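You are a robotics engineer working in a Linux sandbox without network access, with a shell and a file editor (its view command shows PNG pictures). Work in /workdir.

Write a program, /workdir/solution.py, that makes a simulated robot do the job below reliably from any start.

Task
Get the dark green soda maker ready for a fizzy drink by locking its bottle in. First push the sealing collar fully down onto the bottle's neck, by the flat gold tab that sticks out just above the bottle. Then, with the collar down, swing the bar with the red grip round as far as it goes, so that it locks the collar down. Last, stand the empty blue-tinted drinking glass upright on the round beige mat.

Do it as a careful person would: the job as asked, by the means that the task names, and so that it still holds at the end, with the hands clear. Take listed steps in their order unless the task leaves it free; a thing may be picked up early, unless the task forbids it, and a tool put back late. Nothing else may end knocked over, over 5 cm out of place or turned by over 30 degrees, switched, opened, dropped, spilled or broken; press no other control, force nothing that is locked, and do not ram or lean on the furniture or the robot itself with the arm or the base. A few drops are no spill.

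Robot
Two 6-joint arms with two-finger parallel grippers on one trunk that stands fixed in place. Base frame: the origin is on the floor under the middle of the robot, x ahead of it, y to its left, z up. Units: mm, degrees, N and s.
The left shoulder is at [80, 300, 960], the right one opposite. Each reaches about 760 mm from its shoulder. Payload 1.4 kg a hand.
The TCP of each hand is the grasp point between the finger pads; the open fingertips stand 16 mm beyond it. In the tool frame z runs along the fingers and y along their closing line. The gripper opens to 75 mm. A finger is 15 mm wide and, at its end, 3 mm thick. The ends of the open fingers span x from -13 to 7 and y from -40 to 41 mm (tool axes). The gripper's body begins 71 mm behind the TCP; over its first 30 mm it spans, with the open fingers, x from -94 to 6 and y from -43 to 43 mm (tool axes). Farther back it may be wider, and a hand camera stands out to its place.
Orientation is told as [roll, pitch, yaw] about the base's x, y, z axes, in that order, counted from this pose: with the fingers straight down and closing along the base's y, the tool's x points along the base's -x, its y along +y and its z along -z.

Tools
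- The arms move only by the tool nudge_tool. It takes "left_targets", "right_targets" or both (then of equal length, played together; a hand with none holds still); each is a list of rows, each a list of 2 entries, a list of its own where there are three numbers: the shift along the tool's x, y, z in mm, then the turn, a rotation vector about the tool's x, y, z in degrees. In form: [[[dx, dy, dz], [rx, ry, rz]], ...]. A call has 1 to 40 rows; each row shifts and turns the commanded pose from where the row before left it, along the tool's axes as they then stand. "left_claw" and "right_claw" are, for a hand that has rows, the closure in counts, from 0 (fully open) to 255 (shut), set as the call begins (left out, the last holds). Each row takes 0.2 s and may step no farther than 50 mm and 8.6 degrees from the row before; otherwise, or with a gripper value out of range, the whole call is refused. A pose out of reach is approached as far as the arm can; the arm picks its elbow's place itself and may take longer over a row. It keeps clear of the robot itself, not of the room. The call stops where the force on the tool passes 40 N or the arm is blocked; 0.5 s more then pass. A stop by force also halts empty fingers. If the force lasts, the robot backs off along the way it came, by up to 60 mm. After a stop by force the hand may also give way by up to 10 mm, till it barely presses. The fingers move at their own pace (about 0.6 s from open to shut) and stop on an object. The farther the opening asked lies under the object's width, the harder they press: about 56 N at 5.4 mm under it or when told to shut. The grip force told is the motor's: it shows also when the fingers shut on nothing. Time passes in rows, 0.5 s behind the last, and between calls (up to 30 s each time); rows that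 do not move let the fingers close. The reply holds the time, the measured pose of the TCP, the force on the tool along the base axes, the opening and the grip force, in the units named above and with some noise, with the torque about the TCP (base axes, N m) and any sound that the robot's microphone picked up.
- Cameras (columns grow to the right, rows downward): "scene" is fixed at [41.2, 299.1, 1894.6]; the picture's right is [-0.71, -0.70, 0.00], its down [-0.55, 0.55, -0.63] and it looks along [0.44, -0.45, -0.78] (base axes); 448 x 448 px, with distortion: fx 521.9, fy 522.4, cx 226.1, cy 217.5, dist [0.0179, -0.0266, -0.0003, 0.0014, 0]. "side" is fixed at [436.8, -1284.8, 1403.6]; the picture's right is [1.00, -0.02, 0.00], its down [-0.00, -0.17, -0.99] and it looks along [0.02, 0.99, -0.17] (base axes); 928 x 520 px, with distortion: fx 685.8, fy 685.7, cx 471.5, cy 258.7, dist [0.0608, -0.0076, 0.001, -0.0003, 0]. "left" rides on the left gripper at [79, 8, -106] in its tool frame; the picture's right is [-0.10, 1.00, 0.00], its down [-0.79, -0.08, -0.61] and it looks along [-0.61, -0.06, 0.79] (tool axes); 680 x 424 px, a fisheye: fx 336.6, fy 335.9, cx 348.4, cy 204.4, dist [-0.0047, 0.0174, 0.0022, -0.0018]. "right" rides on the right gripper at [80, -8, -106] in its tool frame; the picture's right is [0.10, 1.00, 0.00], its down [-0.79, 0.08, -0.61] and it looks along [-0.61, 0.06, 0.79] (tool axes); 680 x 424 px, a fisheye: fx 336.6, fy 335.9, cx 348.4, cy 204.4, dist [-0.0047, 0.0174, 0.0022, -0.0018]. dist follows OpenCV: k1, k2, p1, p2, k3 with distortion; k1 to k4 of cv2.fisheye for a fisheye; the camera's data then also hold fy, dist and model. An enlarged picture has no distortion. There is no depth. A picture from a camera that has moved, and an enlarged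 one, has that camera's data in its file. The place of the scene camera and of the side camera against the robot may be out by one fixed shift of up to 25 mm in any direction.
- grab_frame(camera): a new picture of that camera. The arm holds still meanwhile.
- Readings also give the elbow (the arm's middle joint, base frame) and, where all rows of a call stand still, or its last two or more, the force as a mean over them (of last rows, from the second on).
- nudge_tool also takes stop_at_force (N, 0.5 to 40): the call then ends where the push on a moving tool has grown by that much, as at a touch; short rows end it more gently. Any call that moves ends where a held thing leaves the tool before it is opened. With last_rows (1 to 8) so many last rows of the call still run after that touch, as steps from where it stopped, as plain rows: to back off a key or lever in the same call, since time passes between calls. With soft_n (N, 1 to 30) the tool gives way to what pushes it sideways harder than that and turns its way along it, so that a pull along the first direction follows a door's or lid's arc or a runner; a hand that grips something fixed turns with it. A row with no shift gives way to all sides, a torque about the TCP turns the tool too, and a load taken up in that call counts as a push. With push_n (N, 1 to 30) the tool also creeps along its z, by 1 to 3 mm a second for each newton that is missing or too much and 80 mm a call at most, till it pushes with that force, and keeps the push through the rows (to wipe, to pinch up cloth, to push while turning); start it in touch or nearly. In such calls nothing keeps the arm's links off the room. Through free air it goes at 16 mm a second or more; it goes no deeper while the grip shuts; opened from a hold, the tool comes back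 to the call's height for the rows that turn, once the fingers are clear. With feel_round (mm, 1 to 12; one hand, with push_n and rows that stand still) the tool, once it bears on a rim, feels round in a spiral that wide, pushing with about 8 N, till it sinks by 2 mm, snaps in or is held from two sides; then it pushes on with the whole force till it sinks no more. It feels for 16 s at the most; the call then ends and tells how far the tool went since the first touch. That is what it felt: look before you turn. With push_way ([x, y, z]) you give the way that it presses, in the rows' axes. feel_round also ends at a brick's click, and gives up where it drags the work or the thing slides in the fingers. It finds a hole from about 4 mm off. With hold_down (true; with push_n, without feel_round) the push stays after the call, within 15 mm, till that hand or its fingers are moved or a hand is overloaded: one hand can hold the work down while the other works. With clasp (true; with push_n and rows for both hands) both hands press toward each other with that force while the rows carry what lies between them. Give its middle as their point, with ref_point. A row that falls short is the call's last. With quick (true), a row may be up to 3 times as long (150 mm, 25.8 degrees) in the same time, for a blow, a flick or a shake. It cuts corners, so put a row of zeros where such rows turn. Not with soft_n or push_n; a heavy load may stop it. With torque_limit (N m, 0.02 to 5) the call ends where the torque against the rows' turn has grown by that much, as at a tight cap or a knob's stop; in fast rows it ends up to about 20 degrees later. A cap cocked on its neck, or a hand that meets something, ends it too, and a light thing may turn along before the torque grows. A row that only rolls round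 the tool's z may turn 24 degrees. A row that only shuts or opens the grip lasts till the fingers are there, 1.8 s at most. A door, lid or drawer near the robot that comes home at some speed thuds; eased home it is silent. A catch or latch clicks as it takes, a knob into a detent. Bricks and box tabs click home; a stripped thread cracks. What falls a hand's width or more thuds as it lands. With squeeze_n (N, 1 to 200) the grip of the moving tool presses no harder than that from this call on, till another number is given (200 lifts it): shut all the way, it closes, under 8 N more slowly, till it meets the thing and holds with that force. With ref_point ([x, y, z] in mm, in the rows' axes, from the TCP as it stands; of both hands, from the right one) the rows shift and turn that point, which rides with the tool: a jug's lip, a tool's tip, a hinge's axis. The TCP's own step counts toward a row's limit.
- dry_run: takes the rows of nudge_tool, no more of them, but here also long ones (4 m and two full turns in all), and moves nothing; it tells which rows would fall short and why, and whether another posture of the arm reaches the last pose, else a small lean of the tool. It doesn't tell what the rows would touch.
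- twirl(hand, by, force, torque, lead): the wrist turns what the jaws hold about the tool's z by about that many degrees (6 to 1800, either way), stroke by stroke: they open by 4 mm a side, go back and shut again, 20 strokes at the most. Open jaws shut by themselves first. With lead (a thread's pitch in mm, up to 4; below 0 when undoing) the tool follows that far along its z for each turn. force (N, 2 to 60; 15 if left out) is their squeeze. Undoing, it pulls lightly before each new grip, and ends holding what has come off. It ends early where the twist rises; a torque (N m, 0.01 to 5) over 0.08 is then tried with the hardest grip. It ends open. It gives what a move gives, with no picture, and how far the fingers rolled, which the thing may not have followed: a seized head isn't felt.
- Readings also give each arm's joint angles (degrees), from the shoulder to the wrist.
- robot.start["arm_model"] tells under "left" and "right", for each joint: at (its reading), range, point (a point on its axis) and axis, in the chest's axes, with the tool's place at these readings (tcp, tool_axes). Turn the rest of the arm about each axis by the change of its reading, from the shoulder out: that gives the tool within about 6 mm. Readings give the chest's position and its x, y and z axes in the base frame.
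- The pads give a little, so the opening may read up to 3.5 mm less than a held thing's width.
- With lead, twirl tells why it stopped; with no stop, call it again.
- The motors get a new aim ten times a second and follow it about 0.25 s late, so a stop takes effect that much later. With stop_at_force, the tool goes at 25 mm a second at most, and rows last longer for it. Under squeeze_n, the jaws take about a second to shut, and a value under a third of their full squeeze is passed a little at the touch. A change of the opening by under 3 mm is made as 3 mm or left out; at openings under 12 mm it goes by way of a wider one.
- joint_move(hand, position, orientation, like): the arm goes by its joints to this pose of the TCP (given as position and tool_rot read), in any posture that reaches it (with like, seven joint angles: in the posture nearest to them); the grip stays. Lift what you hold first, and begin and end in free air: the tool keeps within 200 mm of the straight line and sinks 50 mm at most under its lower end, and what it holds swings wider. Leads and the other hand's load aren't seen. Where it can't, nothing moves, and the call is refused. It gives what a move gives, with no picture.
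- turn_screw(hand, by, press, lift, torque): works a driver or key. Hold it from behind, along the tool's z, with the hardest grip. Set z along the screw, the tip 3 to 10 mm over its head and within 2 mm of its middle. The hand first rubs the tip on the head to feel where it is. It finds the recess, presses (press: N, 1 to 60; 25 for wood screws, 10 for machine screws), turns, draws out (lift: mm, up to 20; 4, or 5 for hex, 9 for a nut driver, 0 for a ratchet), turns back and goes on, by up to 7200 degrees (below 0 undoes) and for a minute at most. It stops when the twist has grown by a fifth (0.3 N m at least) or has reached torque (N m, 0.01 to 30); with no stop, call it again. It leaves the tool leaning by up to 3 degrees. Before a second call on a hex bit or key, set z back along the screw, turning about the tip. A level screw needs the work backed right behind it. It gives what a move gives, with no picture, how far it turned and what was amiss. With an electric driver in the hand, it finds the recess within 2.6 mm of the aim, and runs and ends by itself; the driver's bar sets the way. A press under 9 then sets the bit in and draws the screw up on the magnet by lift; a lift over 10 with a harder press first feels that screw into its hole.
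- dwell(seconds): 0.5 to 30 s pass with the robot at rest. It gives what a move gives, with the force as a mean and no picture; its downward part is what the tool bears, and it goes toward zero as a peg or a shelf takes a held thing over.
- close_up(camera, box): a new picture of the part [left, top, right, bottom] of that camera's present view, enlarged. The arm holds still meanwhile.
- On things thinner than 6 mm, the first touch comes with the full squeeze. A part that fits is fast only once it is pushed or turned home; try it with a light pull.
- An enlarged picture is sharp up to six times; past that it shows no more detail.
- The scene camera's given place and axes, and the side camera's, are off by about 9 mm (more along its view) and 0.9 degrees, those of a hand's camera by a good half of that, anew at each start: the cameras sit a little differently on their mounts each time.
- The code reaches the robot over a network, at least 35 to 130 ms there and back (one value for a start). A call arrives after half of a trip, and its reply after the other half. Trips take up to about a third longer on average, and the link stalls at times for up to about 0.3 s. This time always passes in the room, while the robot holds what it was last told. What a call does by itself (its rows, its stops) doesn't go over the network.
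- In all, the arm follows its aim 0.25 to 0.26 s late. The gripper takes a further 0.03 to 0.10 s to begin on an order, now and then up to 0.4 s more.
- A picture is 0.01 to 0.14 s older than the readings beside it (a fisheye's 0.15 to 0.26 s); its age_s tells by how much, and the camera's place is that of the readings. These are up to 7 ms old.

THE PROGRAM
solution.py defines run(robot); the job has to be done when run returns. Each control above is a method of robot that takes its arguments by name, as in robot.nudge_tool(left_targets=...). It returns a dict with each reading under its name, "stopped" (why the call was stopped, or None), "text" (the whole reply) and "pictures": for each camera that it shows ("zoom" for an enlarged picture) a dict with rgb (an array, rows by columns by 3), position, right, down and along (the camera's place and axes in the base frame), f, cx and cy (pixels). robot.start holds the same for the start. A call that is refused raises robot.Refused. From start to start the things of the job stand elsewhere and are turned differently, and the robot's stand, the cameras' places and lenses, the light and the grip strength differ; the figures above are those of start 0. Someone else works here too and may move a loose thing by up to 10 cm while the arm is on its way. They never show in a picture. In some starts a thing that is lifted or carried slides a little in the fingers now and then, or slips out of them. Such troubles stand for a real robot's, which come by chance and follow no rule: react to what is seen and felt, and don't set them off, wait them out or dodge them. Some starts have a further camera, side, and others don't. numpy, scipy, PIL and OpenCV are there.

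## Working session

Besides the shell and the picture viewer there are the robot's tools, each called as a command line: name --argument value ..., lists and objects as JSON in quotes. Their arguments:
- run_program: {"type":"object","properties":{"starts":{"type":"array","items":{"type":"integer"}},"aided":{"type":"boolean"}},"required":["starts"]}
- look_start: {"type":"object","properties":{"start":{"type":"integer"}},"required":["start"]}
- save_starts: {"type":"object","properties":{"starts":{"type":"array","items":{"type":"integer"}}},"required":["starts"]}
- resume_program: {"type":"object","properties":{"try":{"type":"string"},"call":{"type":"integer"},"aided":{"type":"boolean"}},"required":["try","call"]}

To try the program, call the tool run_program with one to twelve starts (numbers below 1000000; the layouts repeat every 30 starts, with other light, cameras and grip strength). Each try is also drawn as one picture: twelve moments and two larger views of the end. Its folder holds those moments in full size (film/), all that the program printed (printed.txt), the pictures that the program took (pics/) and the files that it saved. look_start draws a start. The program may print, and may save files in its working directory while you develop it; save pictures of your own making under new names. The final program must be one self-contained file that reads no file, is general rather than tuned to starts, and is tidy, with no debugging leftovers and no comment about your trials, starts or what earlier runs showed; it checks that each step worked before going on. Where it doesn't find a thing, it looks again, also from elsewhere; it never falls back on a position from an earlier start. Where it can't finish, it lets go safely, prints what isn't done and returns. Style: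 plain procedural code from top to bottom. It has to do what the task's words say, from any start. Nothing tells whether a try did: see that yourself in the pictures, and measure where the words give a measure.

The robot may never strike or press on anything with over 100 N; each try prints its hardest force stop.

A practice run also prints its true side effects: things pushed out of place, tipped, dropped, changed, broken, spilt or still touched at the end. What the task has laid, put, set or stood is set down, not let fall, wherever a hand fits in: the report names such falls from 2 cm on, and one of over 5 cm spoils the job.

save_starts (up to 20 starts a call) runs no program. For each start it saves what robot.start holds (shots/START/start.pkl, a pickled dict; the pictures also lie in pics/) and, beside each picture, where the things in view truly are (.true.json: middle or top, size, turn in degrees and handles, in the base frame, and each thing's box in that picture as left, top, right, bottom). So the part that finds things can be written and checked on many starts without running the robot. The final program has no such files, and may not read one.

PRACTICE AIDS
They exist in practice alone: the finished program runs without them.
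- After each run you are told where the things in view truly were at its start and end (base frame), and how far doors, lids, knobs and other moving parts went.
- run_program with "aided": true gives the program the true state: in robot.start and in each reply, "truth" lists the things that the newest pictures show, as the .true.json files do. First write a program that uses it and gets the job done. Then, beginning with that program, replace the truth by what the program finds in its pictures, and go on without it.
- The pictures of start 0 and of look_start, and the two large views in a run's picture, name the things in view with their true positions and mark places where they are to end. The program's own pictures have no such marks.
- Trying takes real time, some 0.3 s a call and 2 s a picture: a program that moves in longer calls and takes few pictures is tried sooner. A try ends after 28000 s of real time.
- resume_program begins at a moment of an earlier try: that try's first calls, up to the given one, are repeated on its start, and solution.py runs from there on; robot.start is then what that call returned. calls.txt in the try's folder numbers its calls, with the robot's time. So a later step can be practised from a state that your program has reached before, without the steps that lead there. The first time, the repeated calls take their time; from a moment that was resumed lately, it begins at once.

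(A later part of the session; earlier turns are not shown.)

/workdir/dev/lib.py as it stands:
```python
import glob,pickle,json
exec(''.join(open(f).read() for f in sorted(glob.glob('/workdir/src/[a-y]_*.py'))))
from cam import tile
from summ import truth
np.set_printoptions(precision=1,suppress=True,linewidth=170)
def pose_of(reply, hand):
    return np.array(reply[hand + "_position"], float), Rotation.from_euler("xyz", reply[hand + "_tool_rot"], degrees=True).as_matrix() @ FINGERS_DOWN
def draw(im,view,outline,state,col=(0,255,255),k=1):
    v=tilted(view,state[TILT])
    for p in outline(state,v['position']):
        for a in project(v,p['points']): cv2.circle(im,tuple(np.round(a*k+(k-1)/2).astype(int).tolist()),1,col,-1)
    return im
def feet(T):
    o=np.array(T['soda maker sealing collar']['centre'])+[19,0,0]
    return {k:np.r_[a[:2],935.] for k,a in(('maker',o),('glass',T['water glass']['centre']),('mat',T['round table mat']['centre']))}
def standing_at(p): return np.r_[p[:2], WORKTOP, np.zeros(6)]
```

```bash
cd /workdir && cat src/g_glass.py src/h_run.py src/z_debug.py
```

```text
# ---------------------------------------------------------------- taking the glass

def hold_pose(job, hand, foot, dip, skew):
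    """The tool round a glass with this foot, its fingers turned by skew from the line out of the shoulder.

    The flatter the hand, the higher it has to grip for the camera under it to clear the worktop.
    """
    yaw = bearing(foot - arm_base(hand)) + skew
    height = np.clip(97 * np.cos(np.radians(dip)) - 108 * np.sin(np.radians(dip)) + 25, 68, 93)
    tcp = foot + height * UP - 10 * ramp(dip, 14, 8) * heading(yaw)
    return tcp, tool_axes(yaw, dip) @ turn(job[hand]["tilt"] * [-1, 0, -1])


def best_skew(job, hand, foot, dip):
    """The least skew at which the hand gets to a glass at this place with room to spare, or None."""
    for skew in (0, 12, -12, 25, -25, 40, -40):
        tcp, axes = hold_pose(job, hand, foot, dip, skew)
        postures = [inverse(hand, tcp + shift, axes) for shift in (ZERO, LIFT * UP, -70 * axes[:, 2])]
        if (length(forward(hand, postures[0])[0] - tcp) < 15
                and min(joint_margin(q) for q in postures) > min(dip - 7, 12)
                and min(clearance(job, hand, q, False) for q in postures) > min(dip - 4, 20)):
            return skew
    return None


def plan_hold(job, takers):
    """Hand, dip and skew to take the glass with, if possible such as suit the mat too; or None."""
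    glass = job["glass"][FOOT]
    hands = sorted(SIDE, key=lambda hand: length(glass - arm_base(hand)))
    holds = [(hand, dip) for dip in (35, 30, 25, 20, 16, 13, 10, 8, 6) for hand in hands]
    placing = [(hand, dip) for hand, dip in holds if best_skew(job, hand, job["mat"][FOOT], dip) is not None]
    for hand, dip in [(hand, dip) for hand, dip in placing if dip >= min(25, placing[0][1])] + holds:
        skew = best_skew(job, hand, glass, dip) if hand in takers else None
        if skew is not None:
            return {"hand": hand, "dip": dip, "skew": skew, "handed on": False}
    return None


def take_bearings(job, hand):
    """Each arm is a little off in its own way: measure the maker with this one and shift all else to suit."""
    before = job["soda maker"][FOOT]
    view_maker(job, hand)
    shift = job["soda maker"][FOOT] - before
    for camera in job["camera shift"]:
        job["camera shift"][camera] = job["camera shift"][camera] + shift
    for thing in ("glass", "mat"):
        job[thing][FOOT] += shift


def sight_glass(job, hand):
    """Measure the glass with this hand's camera from above and before it."""
    foot, looks = job["glass"][FOOT], 0
    for back, up, dip in ((130, 160, 50), (190, 200, 50), (150, 115, 26), (230, 110, 18)):
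        tcp = foot - back * heading(bearing(foot - arm_base(hand))) + up * UP
        posture = inverse(hand, tcp, reaching_axes(hand, tcp, dip))
        if looks < 2 and joint_margin(posture) > 0 and clearance(job, hand, posture) > 20:
            looks += 1
            travel(job, hand, posture)
            found = sight(hand_view(job, hand), "glass", first_belief(job, hand, job["glass"], 15), (30, 120))
            if found:
                note(job, hand, "glass", found)
                return found
    return None


def holding(job, hand):
    return 55 < opening(job, hand) < 74.4


def let_go(job, hand):
    play(job, hand, [joints(job, hand)])
    grip(job, hand, 75)
    back_out(job, hand, 85)


def take_glass(job, hand, hold, found):
    """Slide the open fingers round the glass and shut them. False if it is not where it was seen."""
    above = 22 * ramp(hold["dip"], 30, 16) * UP
    for back in (80, 48):
        tcp, axes = hold_pose(job, hand, found["state"][FOOT], hold["dip"], hold["skew"])
        way = heading(bearing(turn(found["state"][TILT]) @ axes[:, 2]))
        if back == 80:
            travel(job, hand, inverse(hand, tcp - back * way + above, axes))
        else:
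            slide(job, hand, tcp - back * way + above, axes, pace=10, tolerance=2)
        found = sight(hand_view(job, hand), "glass", found, (15,))
        if found is None:
            back_out(job, hand, 40)
            return False
        note(job, hand, "glass", found)
    hold["foot"] = found["state"][FOOT]
    tcp, axes = hold_pose(job, hand, hold["foot"], hold["dip"], hold["skew"])
    slide(job, hand, tcp - 38 * way + above / 2, axes, pace=10, tolerance=1.5)
    slide(job, hand, tcp, axes, pace=6, tolerance=3)
    grip(job, hand, 0, squeeze=30)
    if not holding(job, hand):
        let_go(job, hand)
        return False
    tcp, axes = pose(job, hand)
    hold.update(seat=(hold["foot"] - tcp) @ axes, width=opening(job, hand), slid=0.0)
    return True


# ---------------------------------------------------------------- carrying the glass

def off_mat(job):
    return length(job["glass"][FOOT] - job["mat"][FOOT])


def sight_mat(job, hand):
    found = sight(hand_view(job, hand), "mat", first_belief(job, hand, job["mat"], 15), (35, 120))
    if found:
        job["mat"] = on_worktop(found["state"])
    return found is not None


def sits_well(job, hand, hold):
    """See how far the glass has slid down in the fingers. False if it is gone or needs a new grip."""
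    tcp, axes = pose(job, hand)
    foot = tcp + axes @ hold["seat"]
    job["glass"][:2] = foot[:2]
    if not holding(job, hand):
        return False
    belief = first_belief(job, hand, np.r_[foot - hold["slid"] * UP, np.zeros(6)], 6)
    found = sight(hand_view(job, hand), "glass", belief, (9, 36))
    if found:
        hold["slid"] = max(foot[2] - found["state"][2], 0)
    elif abs(opening(job, hand) - hold["width"]) > 0.45:
        hold["slid"] = LIFT
    hold["width"] = opening(job, hand)
    return hold["slid"] < LIFT / 2 or off_mat(job) < MAT_RADIUS + GLASS_RADIUS


def lane(job, hand, hold, goal, end_skew):
    """Feet and skews that lead the glass to a place, round the front of the maker where that is needed."""
    best, start = None, hold["foot"]
    for corners in ([], [(-135, 110)], [(-135, -110)], [(-135, 110), (-135, -110)], [(-170, 135), (-170, -135)]):
        corners = [on_maker(job["soda maker"], [x, y, goal[2] - WORKTOP]) for x, y in corners]
        places = [start] + sorted(corners, key=lambda corner: length(corner - start)) + [goal]
        feet = np.vstack([np.linspace(a, b, int(length(b - a) / 20) + 2)[1:] for a, b in zip(places, places[1:])])
        steps = list(zip(feet, np.linspace(hold["skew"], end_skew, len(feet))))
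        postures = [inverse(hand, *hold_pose(job, hand, foot, hold["dip"], skew)) for foot, skew in steps]
        gaps = [maker_distance(job["soda maker"], feet + height * UP).min() - GLASS_RADIUS for height in (-LIFT, 50)]
        gaps += [clearance(job, hand, q, False) - 100 * (joint_margin(q) < -1) for q in postures]
        if best is None or min(gaps) > best[0] + 3:
            best = (min(gaps), steps)
        if best[0] > 30:
            break
    return best[1]


def carry(job, hand, hold, place, end_skew):
    """Carry the glass to above a place, checking on it now and then. False if that ended early."""
    steps, path = lane(job, hand, hold, np.r_[place[:2], hold["foot"][2]], end_skew), []
    for count, (foot, skew) in enumerate(steps, 1):
        q = inverse(hand, *hold_pose(job, hand, foot + hold["slid"] * UP, hold["dip"], skew))
        path.append(q + wind_up(hand, q, GLASS_WEIGHT * UP))
        near_mat = length((foot - job["mat"][FOOT])[:2]) < MAT_RADIUS + GLASS_RADIUS + 30
        if len(path) >= (2 if near_mat else 7) or count == len(steps):
            hold.update(foot=foot, skew=skew)
            if not (play(job, hand, path, pace=25) and sits_well(job, hand, hold)):
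                return False
            path = []
    return True


def check_mat(job, hand, dip):
    """Dip the hand with the glass to see where the mat lies now. False if a move ended early."""
    level = job[hand]["command"]
    tcp, axes = pose(job, hand)
    for more in np.arange(41 - dip, 0, -3):
        q = inverse(hand, tcp + 8 * UP, axes @ turn(Y, more))
        if joint_margin(q) > 8 and clearance(job, hand, q, False) > 22:
            if not play(job, hand, [q + wind_up(hand, q, GLASS_WEIGHT * UP)]):
                return False
            break
    if not sight_mat(job, hand):
        seen = search_fixed(job, "mat")
        job["mat"] = job["mat"] if seen is None else seen
    return play(job, hand, [level]) and holding(job, hand)


def relay_spot(job, hand, dip):
    """A free place before the soda maker where the other hand can take the glass over."""
    for spot in on_maker(job["soda maker"], [[x, y, 0] for x in (-165, -205) for y in (0, 50, -50, 100, -100, -160)]):
        if (length(spot - job["mat"][FOOT]) > MAT_RADIUS + GLASS_RADIUS + 15
                and best_skew(job, hand, spot, dip) is not None
                and joint_margin(inverse(other(hand), *hold_pose(job, other(hand), spot, 20, 0))) > 12):
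            return spot
    return None


def bring_to_goal(job, hand, hold):
    """Carry the lifted glass over the mat, or else to where the other hand can take it over."""
    dip = hold["dip"]
    for _ in range(3):
        mat = job["mat"][FOOT]
        skew = best_skew(job, hand, mat, dip)
        if skew is None:
            spot = relay_spot(job, hand, dip)
            hold["handed on"] = spot is None or carry(job, hand, hold, spot, best_skew(job, hand, spot, dip))
            return
        short = mat - 60 * heading(bearing(mat - arm_base(hand)) + skew)
        if not (carry(job, hand, hold, short, skew) and check_mat(job, hand, dip)):
            return
        if length(job["mat"][FOOT] - mat) < 40:
            carry(job, hand, hold, job["mat"][FOOT], skew)
            return


def set_down(job, hand, tcp, axes):
    """Lower the glass till the wrist no longer sags under its weight, and let it go."""
    slide(job, hand, tcp, axes, pace=5, load=GLASS_WEIGHT)
    for lower in range(0, 33, 8):
        slide(job, hand, tcp - lower * UP, axes, pace=6)
        q = joints(job, hand)
        if (job[hand]["command"] - q)[3] / wind_up(hand, q, UP)[3] < 0.4 * GLASS_WEIGHT:
            break
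    let_go(job, hand)


def move_glass(job, hand, hold):
    """Lift the gripped glass, carry it as far as it gets, and set it down."""
    tcp, axes = pose(job, hand)
    lift = LIFT * UP - 10 * heading(bearing(axes[:, 2]))
    hold["foot"] = hold["foot"] + lift
    if slide(job, hand, tcp + lift, axes, pace=8, tolerance=3, load=GLASS_WEIGHT) and sits_well(job, hand, hold):
        bring_to_goal(job, hand, hold)
    job["glass"][:2] = pose(job, hand)[0][:2]
    if holding(job, hand):
        axes = hold_pose(job, hand, job["glass"][FOOT], hold["dip"], hold["skew"])[1]
        set_down(job, hand, np.r_[job["glass"][:2], tcp[2] + MAT_HEIGHT + hold["slid"]], axes)
    else:
        let_go(job, hand)


def handle_glass(job, hand):
    """Do what this hand can to get the glass onto the mat, and tell what is to come next."""
    for _ in range(6):
        found = sight_glass(job, hand)
        if found is None:
            break
        mat_seen = off_mat(job) < 100 and sight_mat(job, hand)
        if off_mat(job) < WELL_CENTRED:
            return "nothing" if mat_seen else "search"
        hold = plan_hold(job, [hand])
        if hold and take_glass(job, hand, hold, found):
            move_glass(job, hand, hold)
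        if hold is None or hold["handed on"]:
            return "other hand"
    return "search"


def stand_glass_on_mat(job):
    hand, to_come = "left", "search"
    for _ in range(8):
        if to_come == "search":
            find_maker(job)
            find(job, "mat", ("right", "left"))
            find(job, "glass", ("left", "right"))
            if off_mat(job) < WELL_CENTRED:
                return
            hold = plan_hold(job, SIDE)
            hand = hold["hand"] if hold else hand
        else:
            hand = other(hand)
        if hand != job["measured by"]:
            take_bearings(job, hand)
        to_come = handle_glass(job, hand)
        draw_in(job, hand)
        if to_come == "nothing":
            return
    raise RuntimeError("the glass could not be brought to the mat")


# ---------------------------------------------------------------- the job

def withdraw(job, hand):
    """Put down or let go what the hand holds, and draw it in if the way is free."""
    try:
        tcp, axes = pose(job, hand)
        if holding(job, hand):
            set_down(job, hand, tcp - (LIFT - MAT_HEIGHT) * UP, axes)
        elif opening(job, hand) < 70:
            let_go(job, hand)
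        draw_in(job, hand)
    except (RuntimeError, job["robot"].Refused) as trouble:
        print(f"The {hand} arm stays where it is: {trouble}.")


def run(robot):
    job = {"robot": robot, "reply": robot.start, "camera shift": {"scene": ZERO}, "measured by": None,
           "soda maker": None, "glass": None, "mat": None}
    for hand in SIDE:
        job[hand] = {"command": joints(job, hand), "anchored": False, "tilt": ZERO,
                     "mount quality": 0.0, "mount shift": ZERO, "mount tilt": ZERO}
        calibrate_mount(job, hand, robot.start["pictures"][hand])
    steps = ["push the collar down", "swing the bar round", "stand the glass on the mat"]
    try:
        for hand in SIDE:
            anchor(job, hand)
            play(job, hand, [drawn_in(hand, job[hand]["command"][0]), at_rest(hand)])
        find_maker(job)
        hand = hand_for_maker(job["soda maker"])
        found = view_maker(job, hand, view_maker(job, hand))
        found = push_collar_down(job, hand, found)
        steps.pop(0)
        lock_bar(job, hand, found)
        steps.pop(0)
        stand_glass_on_mat(job)
        print("The bottle is locked in and the glass stands on the mat.")
    except (RuntimeError, robot.Refused) as trouble:
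        print(f"Not done: {', '.join(steps)} ({trouble}).")
        for hand in SIDE:
            withdraw(job, hand)




# ---- development wrapper
import pickle as _pk, sys as _sys, traceback as _tb
np.set_printoptions(precision=1, suppress=True, linewidth=200)
_LOG = []; _OUT = []; _JOB = {}
def _p(*a): _OUT.append(' '.join(str(x) for x in a))
def _tr(job):
    T = {t['name']: t for t in job['reply'].get('truth', [])}
    g = T.get('water glass'); o = ''
    if 'soda maker sealing collar' in T and not _JOB.get('g'): o += ' col %s' % T['soda maker sealing collar']['now']
    if 'soda maker lock bar' in T and not _JOB.get('g'): o += ' bar %s piv %s' % (T['soda maker lock bar']['now'], T['soda maker lock bar']['pivot'][:2])
    if 'soda maker' in T and not _JOB.get('g'): o += ' yaw %s' % (T['soda maker']['yaw'] + 90)
    if 'soda maker lock bar' in T and _JOB.get('g'): o += ' piv %s' % T['soda maker lock bar']['pivot'][:2]
    if g and _JOB.get('g'): o += ' G %s t%s z%s' % (np.array(g['centre'][:2]), g['tilt'], g['foot_top_z'][0])
    return o
def _who():
    return '/'.join(f.name for f in _tb.extract_stack()[:-2] if f.name in globals() and not f.name.startswith('_') and f.name != 'run')[-24:]
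_play = play
def _play2(job, hand, path, *a, **k):
    r = _play(job, hand, path, *a, **k); o = job['reply']; _JOB['g'] = job['glass'] is not None
    extra = [l for l in o['text'].split('\n') if not l.startswith(('left_', 'right_', 'time_s', 'chest')) and 'joints allow' not in l]
    _p(' mv', o['time_s'], _who(), hand[0], pose(job, hand)[0], 'dq', job[hand]['command'] - joints(job, hand), 'F', np.round(o[hand + '_contact_force']).astype(int), 'w', opening(job, hand), _tr(job), extra or '')
    return r
play = _play2
_mv = make_view
def _mv2(picture, pivot, hidden=None):
    v = _mv(picture, pivot, hidden); v['id'] = len(_LOG); _LOG.append(dict(pic=picture, pivot=pivot, hidden=hidden, fits=[])); return v
make_view = _mv2
_fit = fit
def _fit2(view, outline, state, mean, cov, reach=8.0):
    r = _fit(view, outline, state, mean, cov, reach)
    _LOG[view['id']]['fits'].append(dict(outline=outline.__name__, start=state, mean=mean, cov=cov, reach=reach, res=r, who=_who()))
    _p('FIT', view['id'], _who(), outline.__name__[:5], r['state'] if outline.__name__ != 'outline' else (r['state'] - mean)[:6], 'q %.2f' % r['quality'], ' '.join('%s %d/%d' % (k, 100 * r['matched'][k], 100 * r['shown'][k]) for k in r['shown']))
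    return r
fit = _fit2
_run = run
def run(robot):
    try: _run(robot)
    except Exception: _p(_tb.format_exc()); print(_tb.format_exc()[-500:])
    finally:
        _pk.dump(_LOG, open('log.pkl', 'wb')); open('log.txt', 'w').write('\n'.join(_OUT) + '\n')
```

```bash
cd /workdir && python3 dev/st.py 'runs/017*'; python3 dev/st.py 'runs/016*'; cat dev/st.py; cat dev/lg.py; cat dev/show.py; grep -h "stopped" runs/017*/log.txt | cut -c1-330
```

```text
import sys,re,glob,pickle,numpy as np
# one-line statistics per run
for r in sorted(glob.glob('runs/'+sys.argv[1]+'/log.txt')):
    T=open(r).read(); L=pickle.load(open(r.replace('.txt','.pkl'),'rb'))
    def q(who,ol):
        o=[]
        for l in L:
            fs=[f for f in l['fits'] if f['outline'].startswith(ol) and re.search(who,f['who']) and (l['pic']['rgb'].shape[1]==680)]
            if fs: o.append(int(100*max(f['res']['quality'] for f in fs)))
        return o
    m=q('sight_maker$','maker'); s=q('_well','glass')
    print(r.split('/')[1],'press',len(re.findall(r'press_tab [lr] ',T))-1,'twists',len(re.findall(r'twist_bar/grip',T))//3,'sq',len(re.findall(r'bar_home/grip',T))//2,'maker q',min(m,default=0),'look',q('sight_glass','glass'),'take',q('take_glass','glass'),'held',min(s,default=0),len(s),'mat',q('sight_mat','mat'),'byhand',len(re.findall('search_by_hand/travel',T)),'stops',len(re.findall('stopped in',T)))
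import sys,re,glob
# compact log: lg.py run from_regex [to_regex]
for r in sorted(glob.glob('runs/'+sys.argv[1]+'/log.txt')):
    on=False; print('==',r)
    for l in open(r):
        if re.search(sys.argv[2],l): on=True
        if on and len(sys.argv)>3 and re.search(sys.argv[3],l): break
        if not on or ('locate' in l and 'maker' in l): continue
        l=re.sub(r'dq \[[^\]]*\] ','',l); l=re.sub(r'\s+',' ',l).replace('[ ','[').replace('. ',' ').replace(' col 8.0','').replace(' 0 0 0 ]',']'); l=re.sub(r' piv \[[^]]*\] G',' G',l)
        l=re.sub(r'^ mv ([\d.]+) \S*?(\w+(/\w+)?) ',r'\1 \2 ',l); l=re.sub(r'^FIT (\d+) \S+',r'FIT\1',l); l=re.sub(r' button.*','',l)
        print(l[:200])
import sys; sys.path.insert(0,'/workdir/dev')
from lib import *
# usage: show.py out cols run:id ...
ims=[]
for a in sys.argv[3:]:
    r,i=a.split(':'); L=pickle.load(open(glob.glob(f'runs/{r}/log.pkl')[0],'rb')); l=L[int(i)]
    v=make_view(l['pic'],l['pivot'],l['hidden']); im=(255*(l['pic']['rgb']/255.)**0.7).astype(np.uint8).copy()
    k=float(sys.argv[2]); im=cv2.resize(im,None,fx=k,fy=k,interpolation=cv2.INTER_CUBIC)
    for f in {f['outline']:f for f in l['fits']}.values():
        if f['outline']!='outline': draw(im,v,globals()[f['outline']],f['res']['state'],k=k)
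    if k>1: im=im[:424,int(340*k)-340:int(340*k)+340]
    s=424*min(k,1)/im.shape[0]; im=cv2.resize(im,None,fx=s,fy=s); W=int(680*min(k,1)); c=np.zeros((im.shape[0],W,3),np.uint8); c[:,:min(W,im.shape[1])]=im[:,:W]
    cv2.putText(c,a,(5,c.shape[0]-8),0,0.5,(255,255,0),1); ims.append(c)
n=int(sys.argv[1]); ims+=[ims[0]*0]*(-len(ims)%n)
cv2.imwrite('pics/m.png',np.vstack([np.hstack(ims[i:i+n]) for i in range(0,len(ims),n)])[...,::-1])
 mv 80.5 ock_bar/squeeze_bar_home l [ 549.6  194.5 1202.5] dq [0. 0. 0. 0. 0. 0.] F [ 0  0 -1] w 45.9  col 8.0 bar 40.0 piv [668.0, 178.0] yaw 0.0 ['heard: click', 'stopped in row 8 (left hand): the held thing left the tool; the commanded pose is now the measured one']
 mv 82.3 ock_bar/squeeze_bar_home r [ 622.6 -155.  1166.9] dq [0. 0. 0. 0. 0. 0.] F [-1  0  0] w 45.8  col 8.0 bar 40.0 piv [718.0, -172.0] yaw 0.0 ['heard: click', 'stopped in row 6 (right hand): the held thing left the tool; the commanded pose is now the measured one']
 mv 75.9 ock_bar/squeeze_bar_home r [ 520.2   43.2 1183.4] dq [0. 0. 0. 0. 0. 0.] F [1 2 0] w 46.6  col 8.0 bar 40.0 piv [618.0, 29.0] yaw 0.0 ['heard: click', 'stopped in row 8 (right hand): the held thing left the tool; the commanded pose is now the measured one']
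```

```bash
cd /workdir && grep "FIT.*maker" runs/017_start9/log.txt | cut -c1-220 | head -70
```

```text
FIT 2 find_maker/search_view maker [627.4  89.  937.9   0.    0.1   0.   -0.3   0.    0. ] q 0.97 head 95/100 tab 96/100 grip 100/100 button 100/100 foot 96/100
FIT 2 find_maker/search_view maker [658.5  89.1 937.3   0.    0.   -0.   -0.5  -0.    0. ] q 0.39 head 48/100 tab 38/100 grip 0/100 button 40/100 foot 50/100
FIT 2 find_maker/search_view maker [ 491.1 -104.3  935.    -0.    -0.    -0.     0.    -0.     0. ] q 0.21 head 45/100 tab 3/100 grip 0/100 button 10/100 foot 0/100
FIT 3 find_maker/search_view maker [621.4 125.4 946.9  -0.2   0.1   0.   -0.4  -0.   -0. ] q 0.95 head 94/100 tab 91/100 grip 100/100 button 100/100 foot 92/100
FIT 3 find_maker/search_view maker [622.5 128.5 946.5  -0.2   0.1  -0.   -0.6  -0.   -0. ] q 0.96 head 94/100 tab 93/100 grip 100/100 button 95/100 foot 96/100
FIT 3 find_maker/search_view maker [620.6 122.9 947.2  -0.2   0.1  -0.   -0.3  -0.   -0. ] q 0.94 head 91/100 tab 91/100 grip 100/100 button 95/100 foot 96/100
FIT 4 sight_maker/sight/locate maker [631.   93.8 931.8   2.7   0.7  -0.7  -0.2  -2.    2.1] q 0.90 head 62/86 tab 97/100 grip 100/100 button 90/90 foot 0/0
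FIT 4 view_maker/sight_maker maker [630.6  93.1 931.6   2.9   0.8  -0.8  -0.2  -2.2   2.3] q 0.89 head 62/86 tab 97/100 grip 100/100 button 80/90 foot 0/0
FIT 4 sight_maker/sight/locate maker [634.4  97.2 932.6   2.    0.7  -0.7  -0.2  -0.4   0.8] q 0.86 head 53/86 tab 100/100 grip 95/100 button 90/90 foot 0/0
FIT 4 view_maker/sight_maker maker [632.8  95.1 932.    2.4   0.7  -0.9  -0.2  -1.4   1.5] q 0.89 head 60/86 tab 97/100 grip 100/100 button 90/90 foot 0/0
FIT 5 sight_maker/sight/locate maker [634.   94.4 931.7   2.7   0.9  -1.   -0.3  -1.4   1.8] q 0.94 head 78/90 tab 96/100 grip 100/100 button 100/100 foot 0/0
FIT 5 view_maker/sight_maker maker [634.5  94.9 931.8   2.7   0.9  -1.   -0.3  -1.4   1.6] q 0.94 head 78/90 tab 96/100 grip 100/100 button 100/100 foot 0/0
FIT 5 sight_maker/sight/locate maker [633.8  94.2 931.3   2.8   1.   -1.1  -0.3   8.6   2. ] q 0.63 head 78/90 tab 0/100 grip 100/100 button 100/100 foot 0/0
FIT 5 view_maker/sight_maker maker [634.4  94.3 931.2   2.9   1.2  -1.2  -0.2   9.5   1.9] q 0.63 head 76/90 tab 0/100 grip 100/100 button 100/100 foot 0/0
FIT 6 sight_maker/sight/locate maker [636.6  95.6 932.9   2.6   1.1  -0.7  -0.3   6.4   0.7] q 0.88 head 75/88 tab 87/100 grip 95/100 foot 0/0
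FIT 6 n/view_maker/sight_maker maker [637.4  96.6 933.4   2.6   1.1  -0.6  -0.4   6.9   0.3] q 0.87 head 75/88 tab 83/100 grip 95/100 foot 0/0
FIT 6 sight_maker/sight/locate maker [637.   96.1 933.3   2.5   1.   -0.7  -0.4   6.8   0.5] q 0.88 head 75/88 tab 87/100 grip 95/100 foot 0/0
FIT 6 n/view_maker/sight_maker maker [637.7  97.  933.6   2.5   1.   -0.5  -0.4   7.1   0.1] q 0.88 head 75/88 tab 87/100 grip 95/100 foot 0/0
FIT 7 sight_maker/sight/locate maker [641.   97.3 931.6   2.7   1.7  -0.2  -1.1   6.2  -0.1] q 0.87 head 87/100 tab 94/100 grip 75/100 foot 0/0
FIT 7 _bar/line_up/sight_maker maker [641.   96.9 931.2   2.6   1.8  -0.2  -0.9   6.3   0.2] q 0.86 head 84/97 tab 94/100 grip 75/100 foot 0/0
FIT 7 sight_maker/sight/locate maker [641.4  97.8 933.2   2.7   1.3  -0.2  -1.    7.6   0. ] q 0.85 head 82/97 tab 94/100 grip 75/100 foot 0/0
FIT 7 _bar/line_up/sight_maker maker [641.4  97.5 932.5   2.7   1.5  -0.2  -0.9   7.2   0.2] q 0.88 head 84/97 tab 94/100 grip 79/100 foot 0/0
FIT 8 sight_maker/sight/locate maker [638.9 101.2 928.7   3.4   1.7  -0.1  -2.1   4.4   1.7] q 0.73 head 52/72 tab 94/100 grip 0/41 foot 0/0
FIT 8 ar/twist_bar/sight_maker maker [638.8 100.6 928.3   3.5   1.8  -0.1  -1.9   4.4   5. ] q 0.84 head 53/74 tab 94/100 grip 0/0 foot 0/0
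FIT 8 sight_maker/sight/locate maker [639.  100.4 929.8   3.3   1.3  -0.1  -1.6   6.6   1.6] q 0.73 head 51/70 tab 91/100 grip 0/33 foot 0/0
FIT 8 ar/twist_bar/sight_maker maker [638.9 100.2 929.3   3.5   1.4  -0.1  -1.6   6.    7.5] q 0.81 head 52/76 tab 91/100 grip 0/0 foot 0/0
FIT 9 sight_maker/sight/locate maker [637.1 101.3 927.    3.6   1.7  -0.1  -1.7   3.4   5.9] q 0.76 head 56/72 tab 94/100 grip 0/37 foot 0/0
FIT 9 ar/twist_bar/sight_maker maker [637.1 100.9 927.    3.6   1.7  -0.2  -1.6   3.7   7.5] q 0.80 head 58/75 tab 94/100 grip 0/20 foot 0/0
FIT 9 sight_maker/sight/locate maker [637.2 100.8 928.2   3.6   1.4  -0.1  -1.4   5.1   5.9] q 0.76 head 56/70 tab 94/100 grip 0/41 foot 0/0
FIT 9 ar/twist_bar/sight_maker maker [637.2 100.8 927.9   3.6   1.4  -0.1  -1.4   4.7   7.5] q 0.79 head 58/72 tab 94/100 grip 0/29 foot 0/0
FIT 10 sight_maker/sight/locate maker [636.8 100.7 926.5   4.    1.5  -0.2  -1.4   3.   11.9] q 0.77 head 58/72 tab 96/100 grip 0/41 foot 0/0
FIT 10 ar/twist_bar/sight_maker maker [636.8 100.6 926.9   4.1   1.4  -0.2  -1.4   3.4  12.5] q 0.77 head 58/72 tab 96/100 grip 0/41 foot 0/0
FIT 10 sight_maker/sight/locate maker [636.7  99.9 927.3   3.9   1.2  -0.2  -1.1   4.7  11.9] q 0.75 head 58/72 tab 93/100 grip 0/41 foot 0/0
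FIT 10 ar/twist_bar/sight_maker maker [636.7 100.  927.4   4.1   1.1  -0.1  -1.2   4.5  20. ] q 0.88 head 60/74 tab 93/100 grip 0/0 foot 0/0
FIT 11 sight_maker/sight/locate maker [636.3  99.9 927.    4.2   1.1  -0.1  -1.1   3.9  16.9] q 0.79 head 60/68 tab 93/100 grip 0/37 foot 0/0
FIT 11 ar/twist_bar/sight_maker maker [636.3  99.7 927.4   4.3   1.   -0.2  -1.1   4.4  15. ] q 0.85 head 60/65 tab 93/100 grip 0/20 foot 0/0
FIT 11 sight_maker/sight/locate maker [636.4  99.7 928.    4.3   0.8  -0.1  -1.    5.1  16.9] q 0.81 head 60/65 tab 93/100 grip 0/33 foot 0/0
FIT 11 ar/twist_bar/sight_maker maker [636.5  99.8 928.1   4.4   0.8  -0.1  -1.1   5.   15. ] q 0.87 head 60/62 tab 93/100 grip 0/20 foot 0/0
FIT 12 sight_maker/sight/locate maker [635.7 103.3 927.1   4.4   1.   -0.1  -3.4   3.6  21.8] q 0.82 head 57/66 tab 87/100 grip 0/0 foot 0/0
FIT 12 ar/twist_bar/sight_maker maker [635.7 103.2 927.    4.4   1.   -0.1  -3.3   3.7  22.5] q 0.83 head 58/64 tab 87/100 grip 0/0 foot 0/0
FIT 12 sight_maker/sight/locate maker [635.8 103.  927.9   4.3   0.6  -0.1  -3.2   5.   21.8] q 0.87 head 63/69 tab 90/100 grip 0/0 foot 0/0
FIT 12 ar/twist_bar/sight_maker maker [635.8 103.1 927.6   4.2   0.7  -0.   -3.2   4.6  22.5] q 0.86 head 61/67 tab 90/100 grip 0/0 foot 0/0
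FIT 13 sight_maker/sight/locate maker [631.2  97.1 928.4   4.5   0.6   1.2   3.6  -6.2  32.4] q 0.33 head 21/100 tab 18/100 grip 75/100 foot 0/0
FIT 13 sight_maker/sight/locate maker [632.8 111.7 928.6   4.4   0.4   0.2  -7.2   3.4  16.5] q 0.76 head 55/91 tab 100/100 grip 75/100 foot 0/0
FIT 13 _bar/line_up/sight_maker maker [633.  111.7 929.2   4.3   0.2   0.2  -7.2   3.8  16.5] q 0.76 head 55/91 tab 100/100 grip 75/100 foot 0/0
FIT 13 sight_maker/sight/locate maker [632.1 102.1 928.3   4.2   0.7   0.4  -1.5   3.4  26. ] q 0.39 head 32/100 tab 22/100 grip 75/100 foot 0/0
FIT 13 sight_maker/sight/locate maker [632.   94.7 928.4   4.6   0.7  -0.3   1.4   4.6  31.6] q 0.35 head 29/100 tab 12/100 grip 75/100 foot 0/0
FIT 14 sight_maker/sight/locate maker [636.6 108.8 930.1   4.    0.5   0.7  -7.3   4.9  16.7] q 0.88 head 83/94 tab 96/100 grip 75/100 foot 0/0
FIT 14 _bar/line_up/sight_maker maker [637.1 109.1 930.6   3.8   0.4   0.7  -7.2   5.4  16.8] q 0.87 head 80/94 tab 96/100 grip 75/100 foot 0/0
FIT 14 sight_maker/sight/locate maker [636.9 108.9 930.9   3.8   0.3   0.7  -7.1   5.8  16.9] q 0.87 head 80/94 tab 96/100 grip 75/100 foot 0/0
FIT 14 _bar/line_up/sight_maker maker [637.3 109.3 931.1   3.8   0.3   0.8  -7.2   5.8  16.8] q 0.87 head 80/94 tab 96/100 grip 75/100 foot 0/0
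FIT 15 sight_maker/sight/locate maker [637.4 114.8 925.6   4.6   0.    1.1  -7.5   4.4  15.1] q 0.91 head 57/60 tab 100/100 grip 4/20 foot 0/0
FIT 15 ar/twist_bar/sight_maker maker [637.  114.3 925.3   4.7  -0.    1.   -7.3   4.5  14.8] q 0.89 head 57/60 tab 96/100 grip 4/20 foot 0/0
FIT 15 sight_maker/sight/locate maker [637.6 114.7 927.4   4.7  -0.5   1.1  -7.5   6.2  19.7] q 0.83 head 58/67 tab 100/100 grip 8/41 foot 0/0
FIT 15 ar/twist_bar/sight_maker maker [637.2 114.3 926.5   4.8  -0.5   1.   -7.4   5.6  14.5] q 0.88 head 57/60 tab 96/100 grip 4/25 foot 0/0
FIT 16 sight_maker/sight/locate maker [635.5 114.8 924.8   4.7  -0.    1.   -7.1   4.2  24.2] q 0.81 head 51/60 tab 93/100 grip 12/41 foot 0/0
FIT 16 ar/twist_bar/sight_maker maker [635.5 114.7 925.    4.5  -0.2   1.   -7.    4.6  19.6] q 0.86 head 53/56 tab 93/100 grip 8/25 foot 0/0
FIT 16 sight_maker/sight/locate maker [635.6 114.8 926.4   4.6  -0.5   1.   -7.    5.9  24.3] q 0.79 head 51/60 tab 93/100 grip 8/41 foot 0/0
FIT 16 ar/twist_bar/sight_maker maker [635.8 114.9 926.7   4.7  -0.6   1.   -7.1   6.   24.1] q 0.79 head 51/60 tab 93/100 grip 8/41 foot 0/0
FIT 17 sight_maker/sight/locate maker [641.2 121.7 926.9   3.9   0.    0.9  -7.2   0.7  28.2] q 0.64 head 30/60 tab 84/100 grip 0/8 foot 0/0
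FIT 17 ar/twist_bar/sight_maker maker [641.6 122.1 928.9   3.7  -0.1   0.9  -7.2   2.6  25.6] q 0.67 head 36/60 tab 87/100 grip 8/45 foot 0/0
FIT 17 sight_maker/sight/locate maker [640.2 121.2 929.2   3.9  -0.2   0.9  -6.7   4.1  26.6] q 0.67 head 33/54 tab 84/100 grip 8/41 foot 0/0
FIT 17 ar/twist_bar/sight_maker maker [641.3 122.  930.3   3.7  -0.4   0.9  -6.9   4.4  26.2] q 0.69 head 36/57 tab 87/100 grip 8/41 foot 0/0
FIT 18 sight_maker/sight/locate maker [631.  115.8 933.5   3.1  -0.2   3.9  -5.    4.7  32. ] q 0.63 head 31/100 tab 100/100 grip 75/100 foot 0/0
FIT 18 _bar/line_up/sight_maker maker [630.9 115.9 934.2   2.8  -0.5   3.9  -4.9   5.4  32. ] q 0.63 head 31/100 tab 100/100 grip 75/100 foot 0/0
FIT 18 sight_maker/sight/locate maker [631.2 116.  934.2   3.   -0.4   3.9  -4.8   5.4  31.9] q 0.63 head 31/100 tab 100/100 grip 75/100 foot 0/0
FIT 18 _bar/line_up/sight_maker maker [631.1 116.1 934.7   2.7  -0.7   3.9  -4.7   5.7  32. ] q 0.62 head 31/100 tab 96/100 grip 75/100 foot 0/0
FIT 19 sight_maker/sight/locate maker [634.3 115.1 932.1   2.8  -0.7   4.   -4.2   5.6  31.8] q 0.75 head 58/100 tab 96/100 grip 75/100 foot 0/0
FIT 19 _bar/line_up/sight_maker maker [634.1 115.1 932.2   2.8  -0.8   4.   -4.1   5.9  31.8] q 0.74 head 56/100 tab 96/100 grip 75/100 foot 0/0
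FIT 19 sight_maker/sight/locate maker [634.3 115.1 932.9   2.7  -1.    4.   -4.1   6.3  31.8] q 0.75 head 58/100 tab 96/100 grip 75/100 foot 0/0
```

```bash
cd /workdir && python3 dev/st.py '017*'; python3 dev/st.py '016*'; rm -f pics/m.png; python3 dev/show.py 2 0.9 017_start9:13 017_start9:17 017_start9:18 017_start9:19; python3 dev/lg.py 017_start9 'twist_bar' 'find_maker' | grep -v FIT | cut -c1-150
```

```text
017_start13 press 2 twists 1 sq 1 maker q 63 look [94, 92] take [89, 90] held 79 10 mat [72, 98] byhand 0 stops 0
017_start2 press 3 twists 1 sq 1 maker q 74 look [92, 93] take [78, 79] held 73 8 mat [75, 100] byhand 0 stops 1
017_start25 press 4 twists 1 sq 1 maker q 76 look [88, 100, 62, 67, 67] take [57] held 0 0 mat [] byhand 3 stops 1
017_start6 press 3 twists 1 sq 1 maker q 77 look [98, 94, 95, 98] take [31, 87, 85, 89, 97] held 76 15 mat [69, 100] byhand 0 stops 1
017_start9 press 6 twists 2 sq 3 maker q 62 look [91, 93, 90] take [80, 81, 80, 80] held 83 8 mat [75, 100] byhand 0 stops 0
016_start11 press 6 twists 1 sq 1 maker q 60 look [97, 90] take [79, 82] held 58 9 mat [75, 100] byhand 0 stops 1
016_start2 press 2 twists 1 sq 1 maker q 75 look [93, 94, 94, 94, 94, 93, 92, 91] take [66, 55, 66, 56, 62, 58, 64, 58, 66, 54, 66, 74, 60, 70, 77] held 58 9 mat [80] byhand 0 stops 1
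016_start25 press 4 twists 1 sq 1 maker q 76 look [91, 85] take [11] held 0 0 mat [] byhand 0 stops 1
016_start7 press 4 twists 1 sq 1 maker q 66 look [95, 96, 91, 98] take [86, 84, 73, 62] held 52 11 mat [77, 100] byhand 0 stops 1
== runs/017_start9/log.txt
42.4 line_up/travel r [557 -21.1 1182.9] F [-4 -2 -1] w 74.9 bar 0.0 piv [668.0, 78.0] yaw 0.0 
44.2 twist_bar/grip r [557.1 -21.1 1184.1] F [-5 -1 -2] w 32.2 bar 0.0 piv [668.0, 78.0] yaw 0.0 
45.4 twist_bar/slide r [577.9 -8.3 1185.6] F [-5 -3 -3] w 32.2 bar 0.0 piv [668.0, 78.0] yaw 0.0 
46.3 slide/settle r [580.2 -4.4 1180.8] F [-4 -2 -3] w 32.2 bar 0.0 piv [668.0, 78.0] yaw 0.0 
48.1 twist_bar/slide r [605.2 14.4 1186.3] F [-2 -2 -1] w 32.2 bar 0.0 piv [668.0, 78.0] yaw 0.0 
49.1 slide/settle r [607.5 16.7 1180.2] F [-5 -3 -2] w 32.2 bar 0.0 piv [668.0, 78.0] yaw 0.0 
50.0 slide/settle r [608 17.7 1184 ] F [-5 -4 -3] w 32.2 bar 0.0 piv [668.0, 78.0] yaw 0.0 
52.0 twist_bar/grip r [606.4 20.2 1184.5] F [-7 -3 0] w 12.0 bar 0.1 piv [668.0, 78.0] yaw 0.0 
53.8 lock_bar/twist_bar r [606.8 19.2 1181.4] F [4 2 9] w 12.0 bar 0.1 piv [668.0, 78.0] yaw 0.0 
55.4 lock_bar/twist_bar r [602.6 25 1181.4] F [5 0 9] w 12.2 bar 3.2 piv [668.0, 78.0] yaw 0.0 
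57.0 lock_bar/twist_bar r [596.7 32.7 1181.2] F [2 0 10] w 12.2 bar 9.6 piv [668.0, 78.0] yaw 0.0 
58.6 lock_bar/twist_bar r [592.6 39.7 1181.4] F [-2 -3 6] w 12.2 bar 14.8 piv [668.0, 78.0] yaw 0.0 
60.2 lock_bar/twist_bar r [588.5 46.8 1181.3] F [-3 -6 3] w 12.2 bar 16.6 piv [667.0, 79.0] yaw -2.0 
61.7 lock_bar/twist_bar r [585.5 59.6 1181.7] F [-5 -8 3] w 12.2 bar 16.6 piv [666.0, 86.0] yaw -6.0 
63.1 lock_bar/twist_bar r [585.7 59 1185.3] F [-2 -1 -1] w 12.2 bar 16.6 piv [666.0, 86.0] yaw -7.0 
64.5 twist_bar/grip r [586.3 56.4 1184.9] F [-4 -2 0] w 24.0 bar 16.5 piv [666.0, 88.0] yaw -7.0 
66.9 back_out/slide r [531.5 42.5 1177.8] F [5 4 3] w 24.2 bar 16.4 piv [666.0, 88.0] yaw -7.0 
74.2 line_up/travel r [512.1 93.2 1176.3] F [-4 -7 -2] w 24.2 bar 16.4 piv [666.0, 88.0] yaw -7.0 
75.8 line_up/grip r [512.7 93.9 1179 ] F [-4 -6 -2] w 74.4 bar 16.4 piv [666.0, 88.0] yaw -7.0 
83.4 line_up/travel r [519.6 44.8 1177.7] F [-4 -4 -2] w 74.4 bar 16.4 piv [666.0, 88.0] yaw -7.0 
85.2 twist_bar/grip r [520.5 45.1 1178.3] F [-3 -3 -1] w 32.4 bar 16.4 piv [666.0, 88.0] yaw -7.0 
86.4 twist_bar/slide r [544.3 47.4 1184.2] F [-2 -2 -1] w 32.4 bar 16.4 piv [666.0, 88.0] yaw -7.0 
87.4 slide/settle r [545.9 47.9 1181 ] F [-3 -1 0] w 32.4 bar 16.4 piv [666.0, 88.0] yaw -7.0 
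89.2 twist_bar/slide r [577.3 56.7 1183.8] F [-6 -4 -3] w 32.4 bar 16.4 piv [666.0, 88.0] yaw -7.0 
90.1 slide/settle r [581.5 56.1 1180.1] F [-5 -4 -3] w 32.4 bar 16.4 piv [666.0, 88.0] yaw -7.0 
92.1 twist_bar/grip r [581.2 56.5 1180.3] F [-7 -4 0] w 12.7 bar 16.0 piv [666.0, 88.0] yaw -7.0 
94.2 lock_bar/twist_bar r [580.3 58.5 1174 ] F [1 2 12] w 13.0 bar 16.1 piv [666.0, 88.0] yaw -7.0 
95.9 lock_bar/twist_bar r [577.5 66.5 1174.6] F [-5 -4 10] w 13.0 bar 20.3 piv [666.0, 88.0] yaw -7.0 
97.5 lock_bar/twist_bar r [575.4 74.9 1175.1] F [-3 -5 10] w 13.0 bar 25.5 piv [666.0, 88.0] yaw -7.0 
99.3 lock_bar/twist_bar r [574.8 83.9 1176.1] F [-4 -4 9] w 13.0 bar 31.3 piv [666.0, 88.0] yaw -7.0 
101.1 lock_bar/twist_bar r [575.2 83.2 1181.3] F [3 3 4] w 13.0 bar 31.5 piv [666.0, 88.0] yaw -7.0 
102.4 twist_bar/grip r [574.5 80.6 1181.9] F [-3 -4 0] w 23.8 bar 31.5 piv [666.0, 88.0] yaw -8.0 
104.8 back_out/slide r [518.7 84.5 1173.9] F [5 5 2] w 24.0 bar 31.5 piv [666.0, 88.0] yaw -8.0 
112.0 line_up/travel r [517.1 123.2 1178.7] F [-3 -4 -2] w 24.0 bar 31.5 piv [666.0, 88.0] yaw -8.0 
113.6 line_up/grip r [517.4 123.6 1183.3] F [-3 -3 -1] w 74.9 bar 31.5 piv [666.0, 88.0] yaw -8.0 
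115.2 squeeze_bar_home/slide r [520 119.6 1182.6] F [-1 -1 -1] w 74.9 bar 31.5 piv [666.0, 88.0] yaw -8.0 
116.1 slide/settle r [525.2 116.6 1169.5] F [0 1 1] w 74.9 bar 31.5 piv [666.0, 88.0] yaw -8.0 
117.1 slide/settle r [526.2 118.8 1160 ] F [1 1 0] w 74.9 bar 31.5 piv [666.0, 88.0] yaw -8.0 
118.0 slide/settle r [525.5 118.5 1161.9] F [-1 -3 -1] w 74.9 bar 31.5 piv [666.0, 88.0] yaw -8.0 
120.0 squeeze_bar_home/slide r [554.3 100 1170.7] F [-2 -2 1] w 74.9 bar 31.5 piv [666.0, 88.0] yaw -8.0 
121.0 slide/settle r [555.9 98 1177.6] F [-2 -1 1] w 74.9 bar 31.5 piv [666.0, 88.0] yaw -8.0 
123.6 ock_bar/squeeze_bar_home r [553.9 112.4 1162.4] F [-1 -1 0] w 35.8 bar 31.5 piv [665.0, 87.0] yaw -7.0 
125.3 squeeze_bar_home/grip r [553.7 112.6 1162.5] F [-1 -1 0] w 35.5 bar 31.5 piv [665.0, 87.0] yaw -7.0 
126.7 squeeze_bar_home/grip r [552.6 106.8 1165.1] F [-1 -1 1] w 74.6 bar 31.5 piv [665.0, 87.0] yaw -7.0 
129.1 back_out/slide r [495.8 117.5 1158.6] F [4 6 2] w 74.6 bar 31.5 piv [665.0, 87.0] yaw -7.0 
130.7 line_up/travel r [502.6 117.6 1184 ] F [-3 -5 -1] w 74.6 bar 31.5 piv [665.0, 87.0] yaw -7.0 
132.7 squeeze_bar_home/slide r [523.6 113.7 1184.8] F [-3 -2 -1] w 74.6 bar 31.5 piv [665.0, 87.0] yaw -7.0 
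134.6 squeeze_bar_home/slide r [556.6 98.6 1167.1] F [-3 -2 -1] w 74.6 bar 31.5 piv [665.0, 87.0] yaw -7.0 
135.6 slide/settle r [561.2 100.3 1150.1] F [-2 -1 0] w 74.6 bar 31.5 piv [665.0, 87.0] yaw -7.0 
136.6 slide/settle r [561 100 1150.9] F [-2 -1 1] w 74.6 bar 31.5 piv [665.0, 87.0] yaw -7.0 
137.6 slide/settle r [562.1 98.7 1157.4] F [-4 -3 1] w 74.6 bar 31.5 piv [665.0, 87.0] yaw -7.0 
139.9 ock_bar/squeeze_bar_home r [556.3 110.3 1159.1] F [-1 -2 1] w 35.5 bar 31.5 piv [664.0, 85.0] yaw -6.0 
141.7 squeeze_bar_home/grip r [557.5 108.9 1159.6] F [1 0 1] w 35.5 bar 31.5 piv [664.0, 85.0] yaw -6.0 
143.1 squeeze_bar_home/grip r [558.7 107 1149.5] F [1 2 -2] w 74.9 bar 31.5 piv [664.0, 85.0] yaw -6.0 
145.4 back_out/slide r [502.2 115.9 1141.9] F [4 7 2] w 74.9 bar 31.5 piv [664.0, 85.0] yaw -6.0 
147.0 line_up/travel r [506.4 113.3 1185.3] F [0 1 1] w 74.9 bar 31.5 piv [664.0, 85.0] yaw -6.0 
148.6 squeeze_bar_home/slide r [520.8 107.9 1184.3] F [0 2 1] w 74.9 bar 31.5 piv [664.0, 85.0] yaw -6.0 
149.6 slide/settle r [523.6 107.8 1184.4] F [-4 -4 -2] w 74.9 bar 31.5 piv [664.0, 85.0] yaw -6.0 
151.8 squeeze_bar_home/slide r [557.9 98.4 1174.7] F [-1 -1 0] w 74.9 bar 31.5 piv [664.0, 85.0] yaw -6.0 
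152.7 slide/settle r [562.9 98.9 1156.1] F [-3 -3 0] w 74.9 bar 31.5 piv [664.0, 85.0] yaw -6.0 
153.7 slide/settle r [564.4 100.7 1149.5] F [-3 -1 0] w 74.9 bar 31.5 piv [664.0, 85.0] yaw -6.0 
154.7 slide/settle r [562.2 98.2 1167.4] F [-2 -1 1] w 74.9 bar 31.5 piv [664.0, 85.0] yaw -6.0 
156.8 ock_bar/squeeze_bar_home r [560 104.4 1163.6] F [1 0 0] w 45.1 bar 40.0 piv [664.0, 84.0] yaw -5.0 ['heard: click'] 
158.6 squeeze_bar_home/grip r [559.9 105.2 1168.2] F [1 0 0] w 45.1 bar 40.0 piv [664.0, 84.0] yaw -5.0 
160.0 squeeze_bar_home/grip r [560.6 105.5 1157.9] F [2 2 -1] w 74.9 bar 40.0 piv [664.0, 84.0] yaw -5.0 
162.4 back_out/slide r [505 112.5 1149.3] F [5 7 3] w 74.9 bar 40.0 piv [664.0, 84.0] yaw -5.0 
163.5 line_up/travel r [506.2 108.2 1185.5] F [-3 -4 -2] w 74.9 bar 40.0 piv [664.0, 84.0] yaw -5.0 
170.8 draw_in/travel r [285.4 -339.3 1138.7] F [-1 2 -1] w 74.9 bar 40.0 piv [664.0, 84.0] 
```

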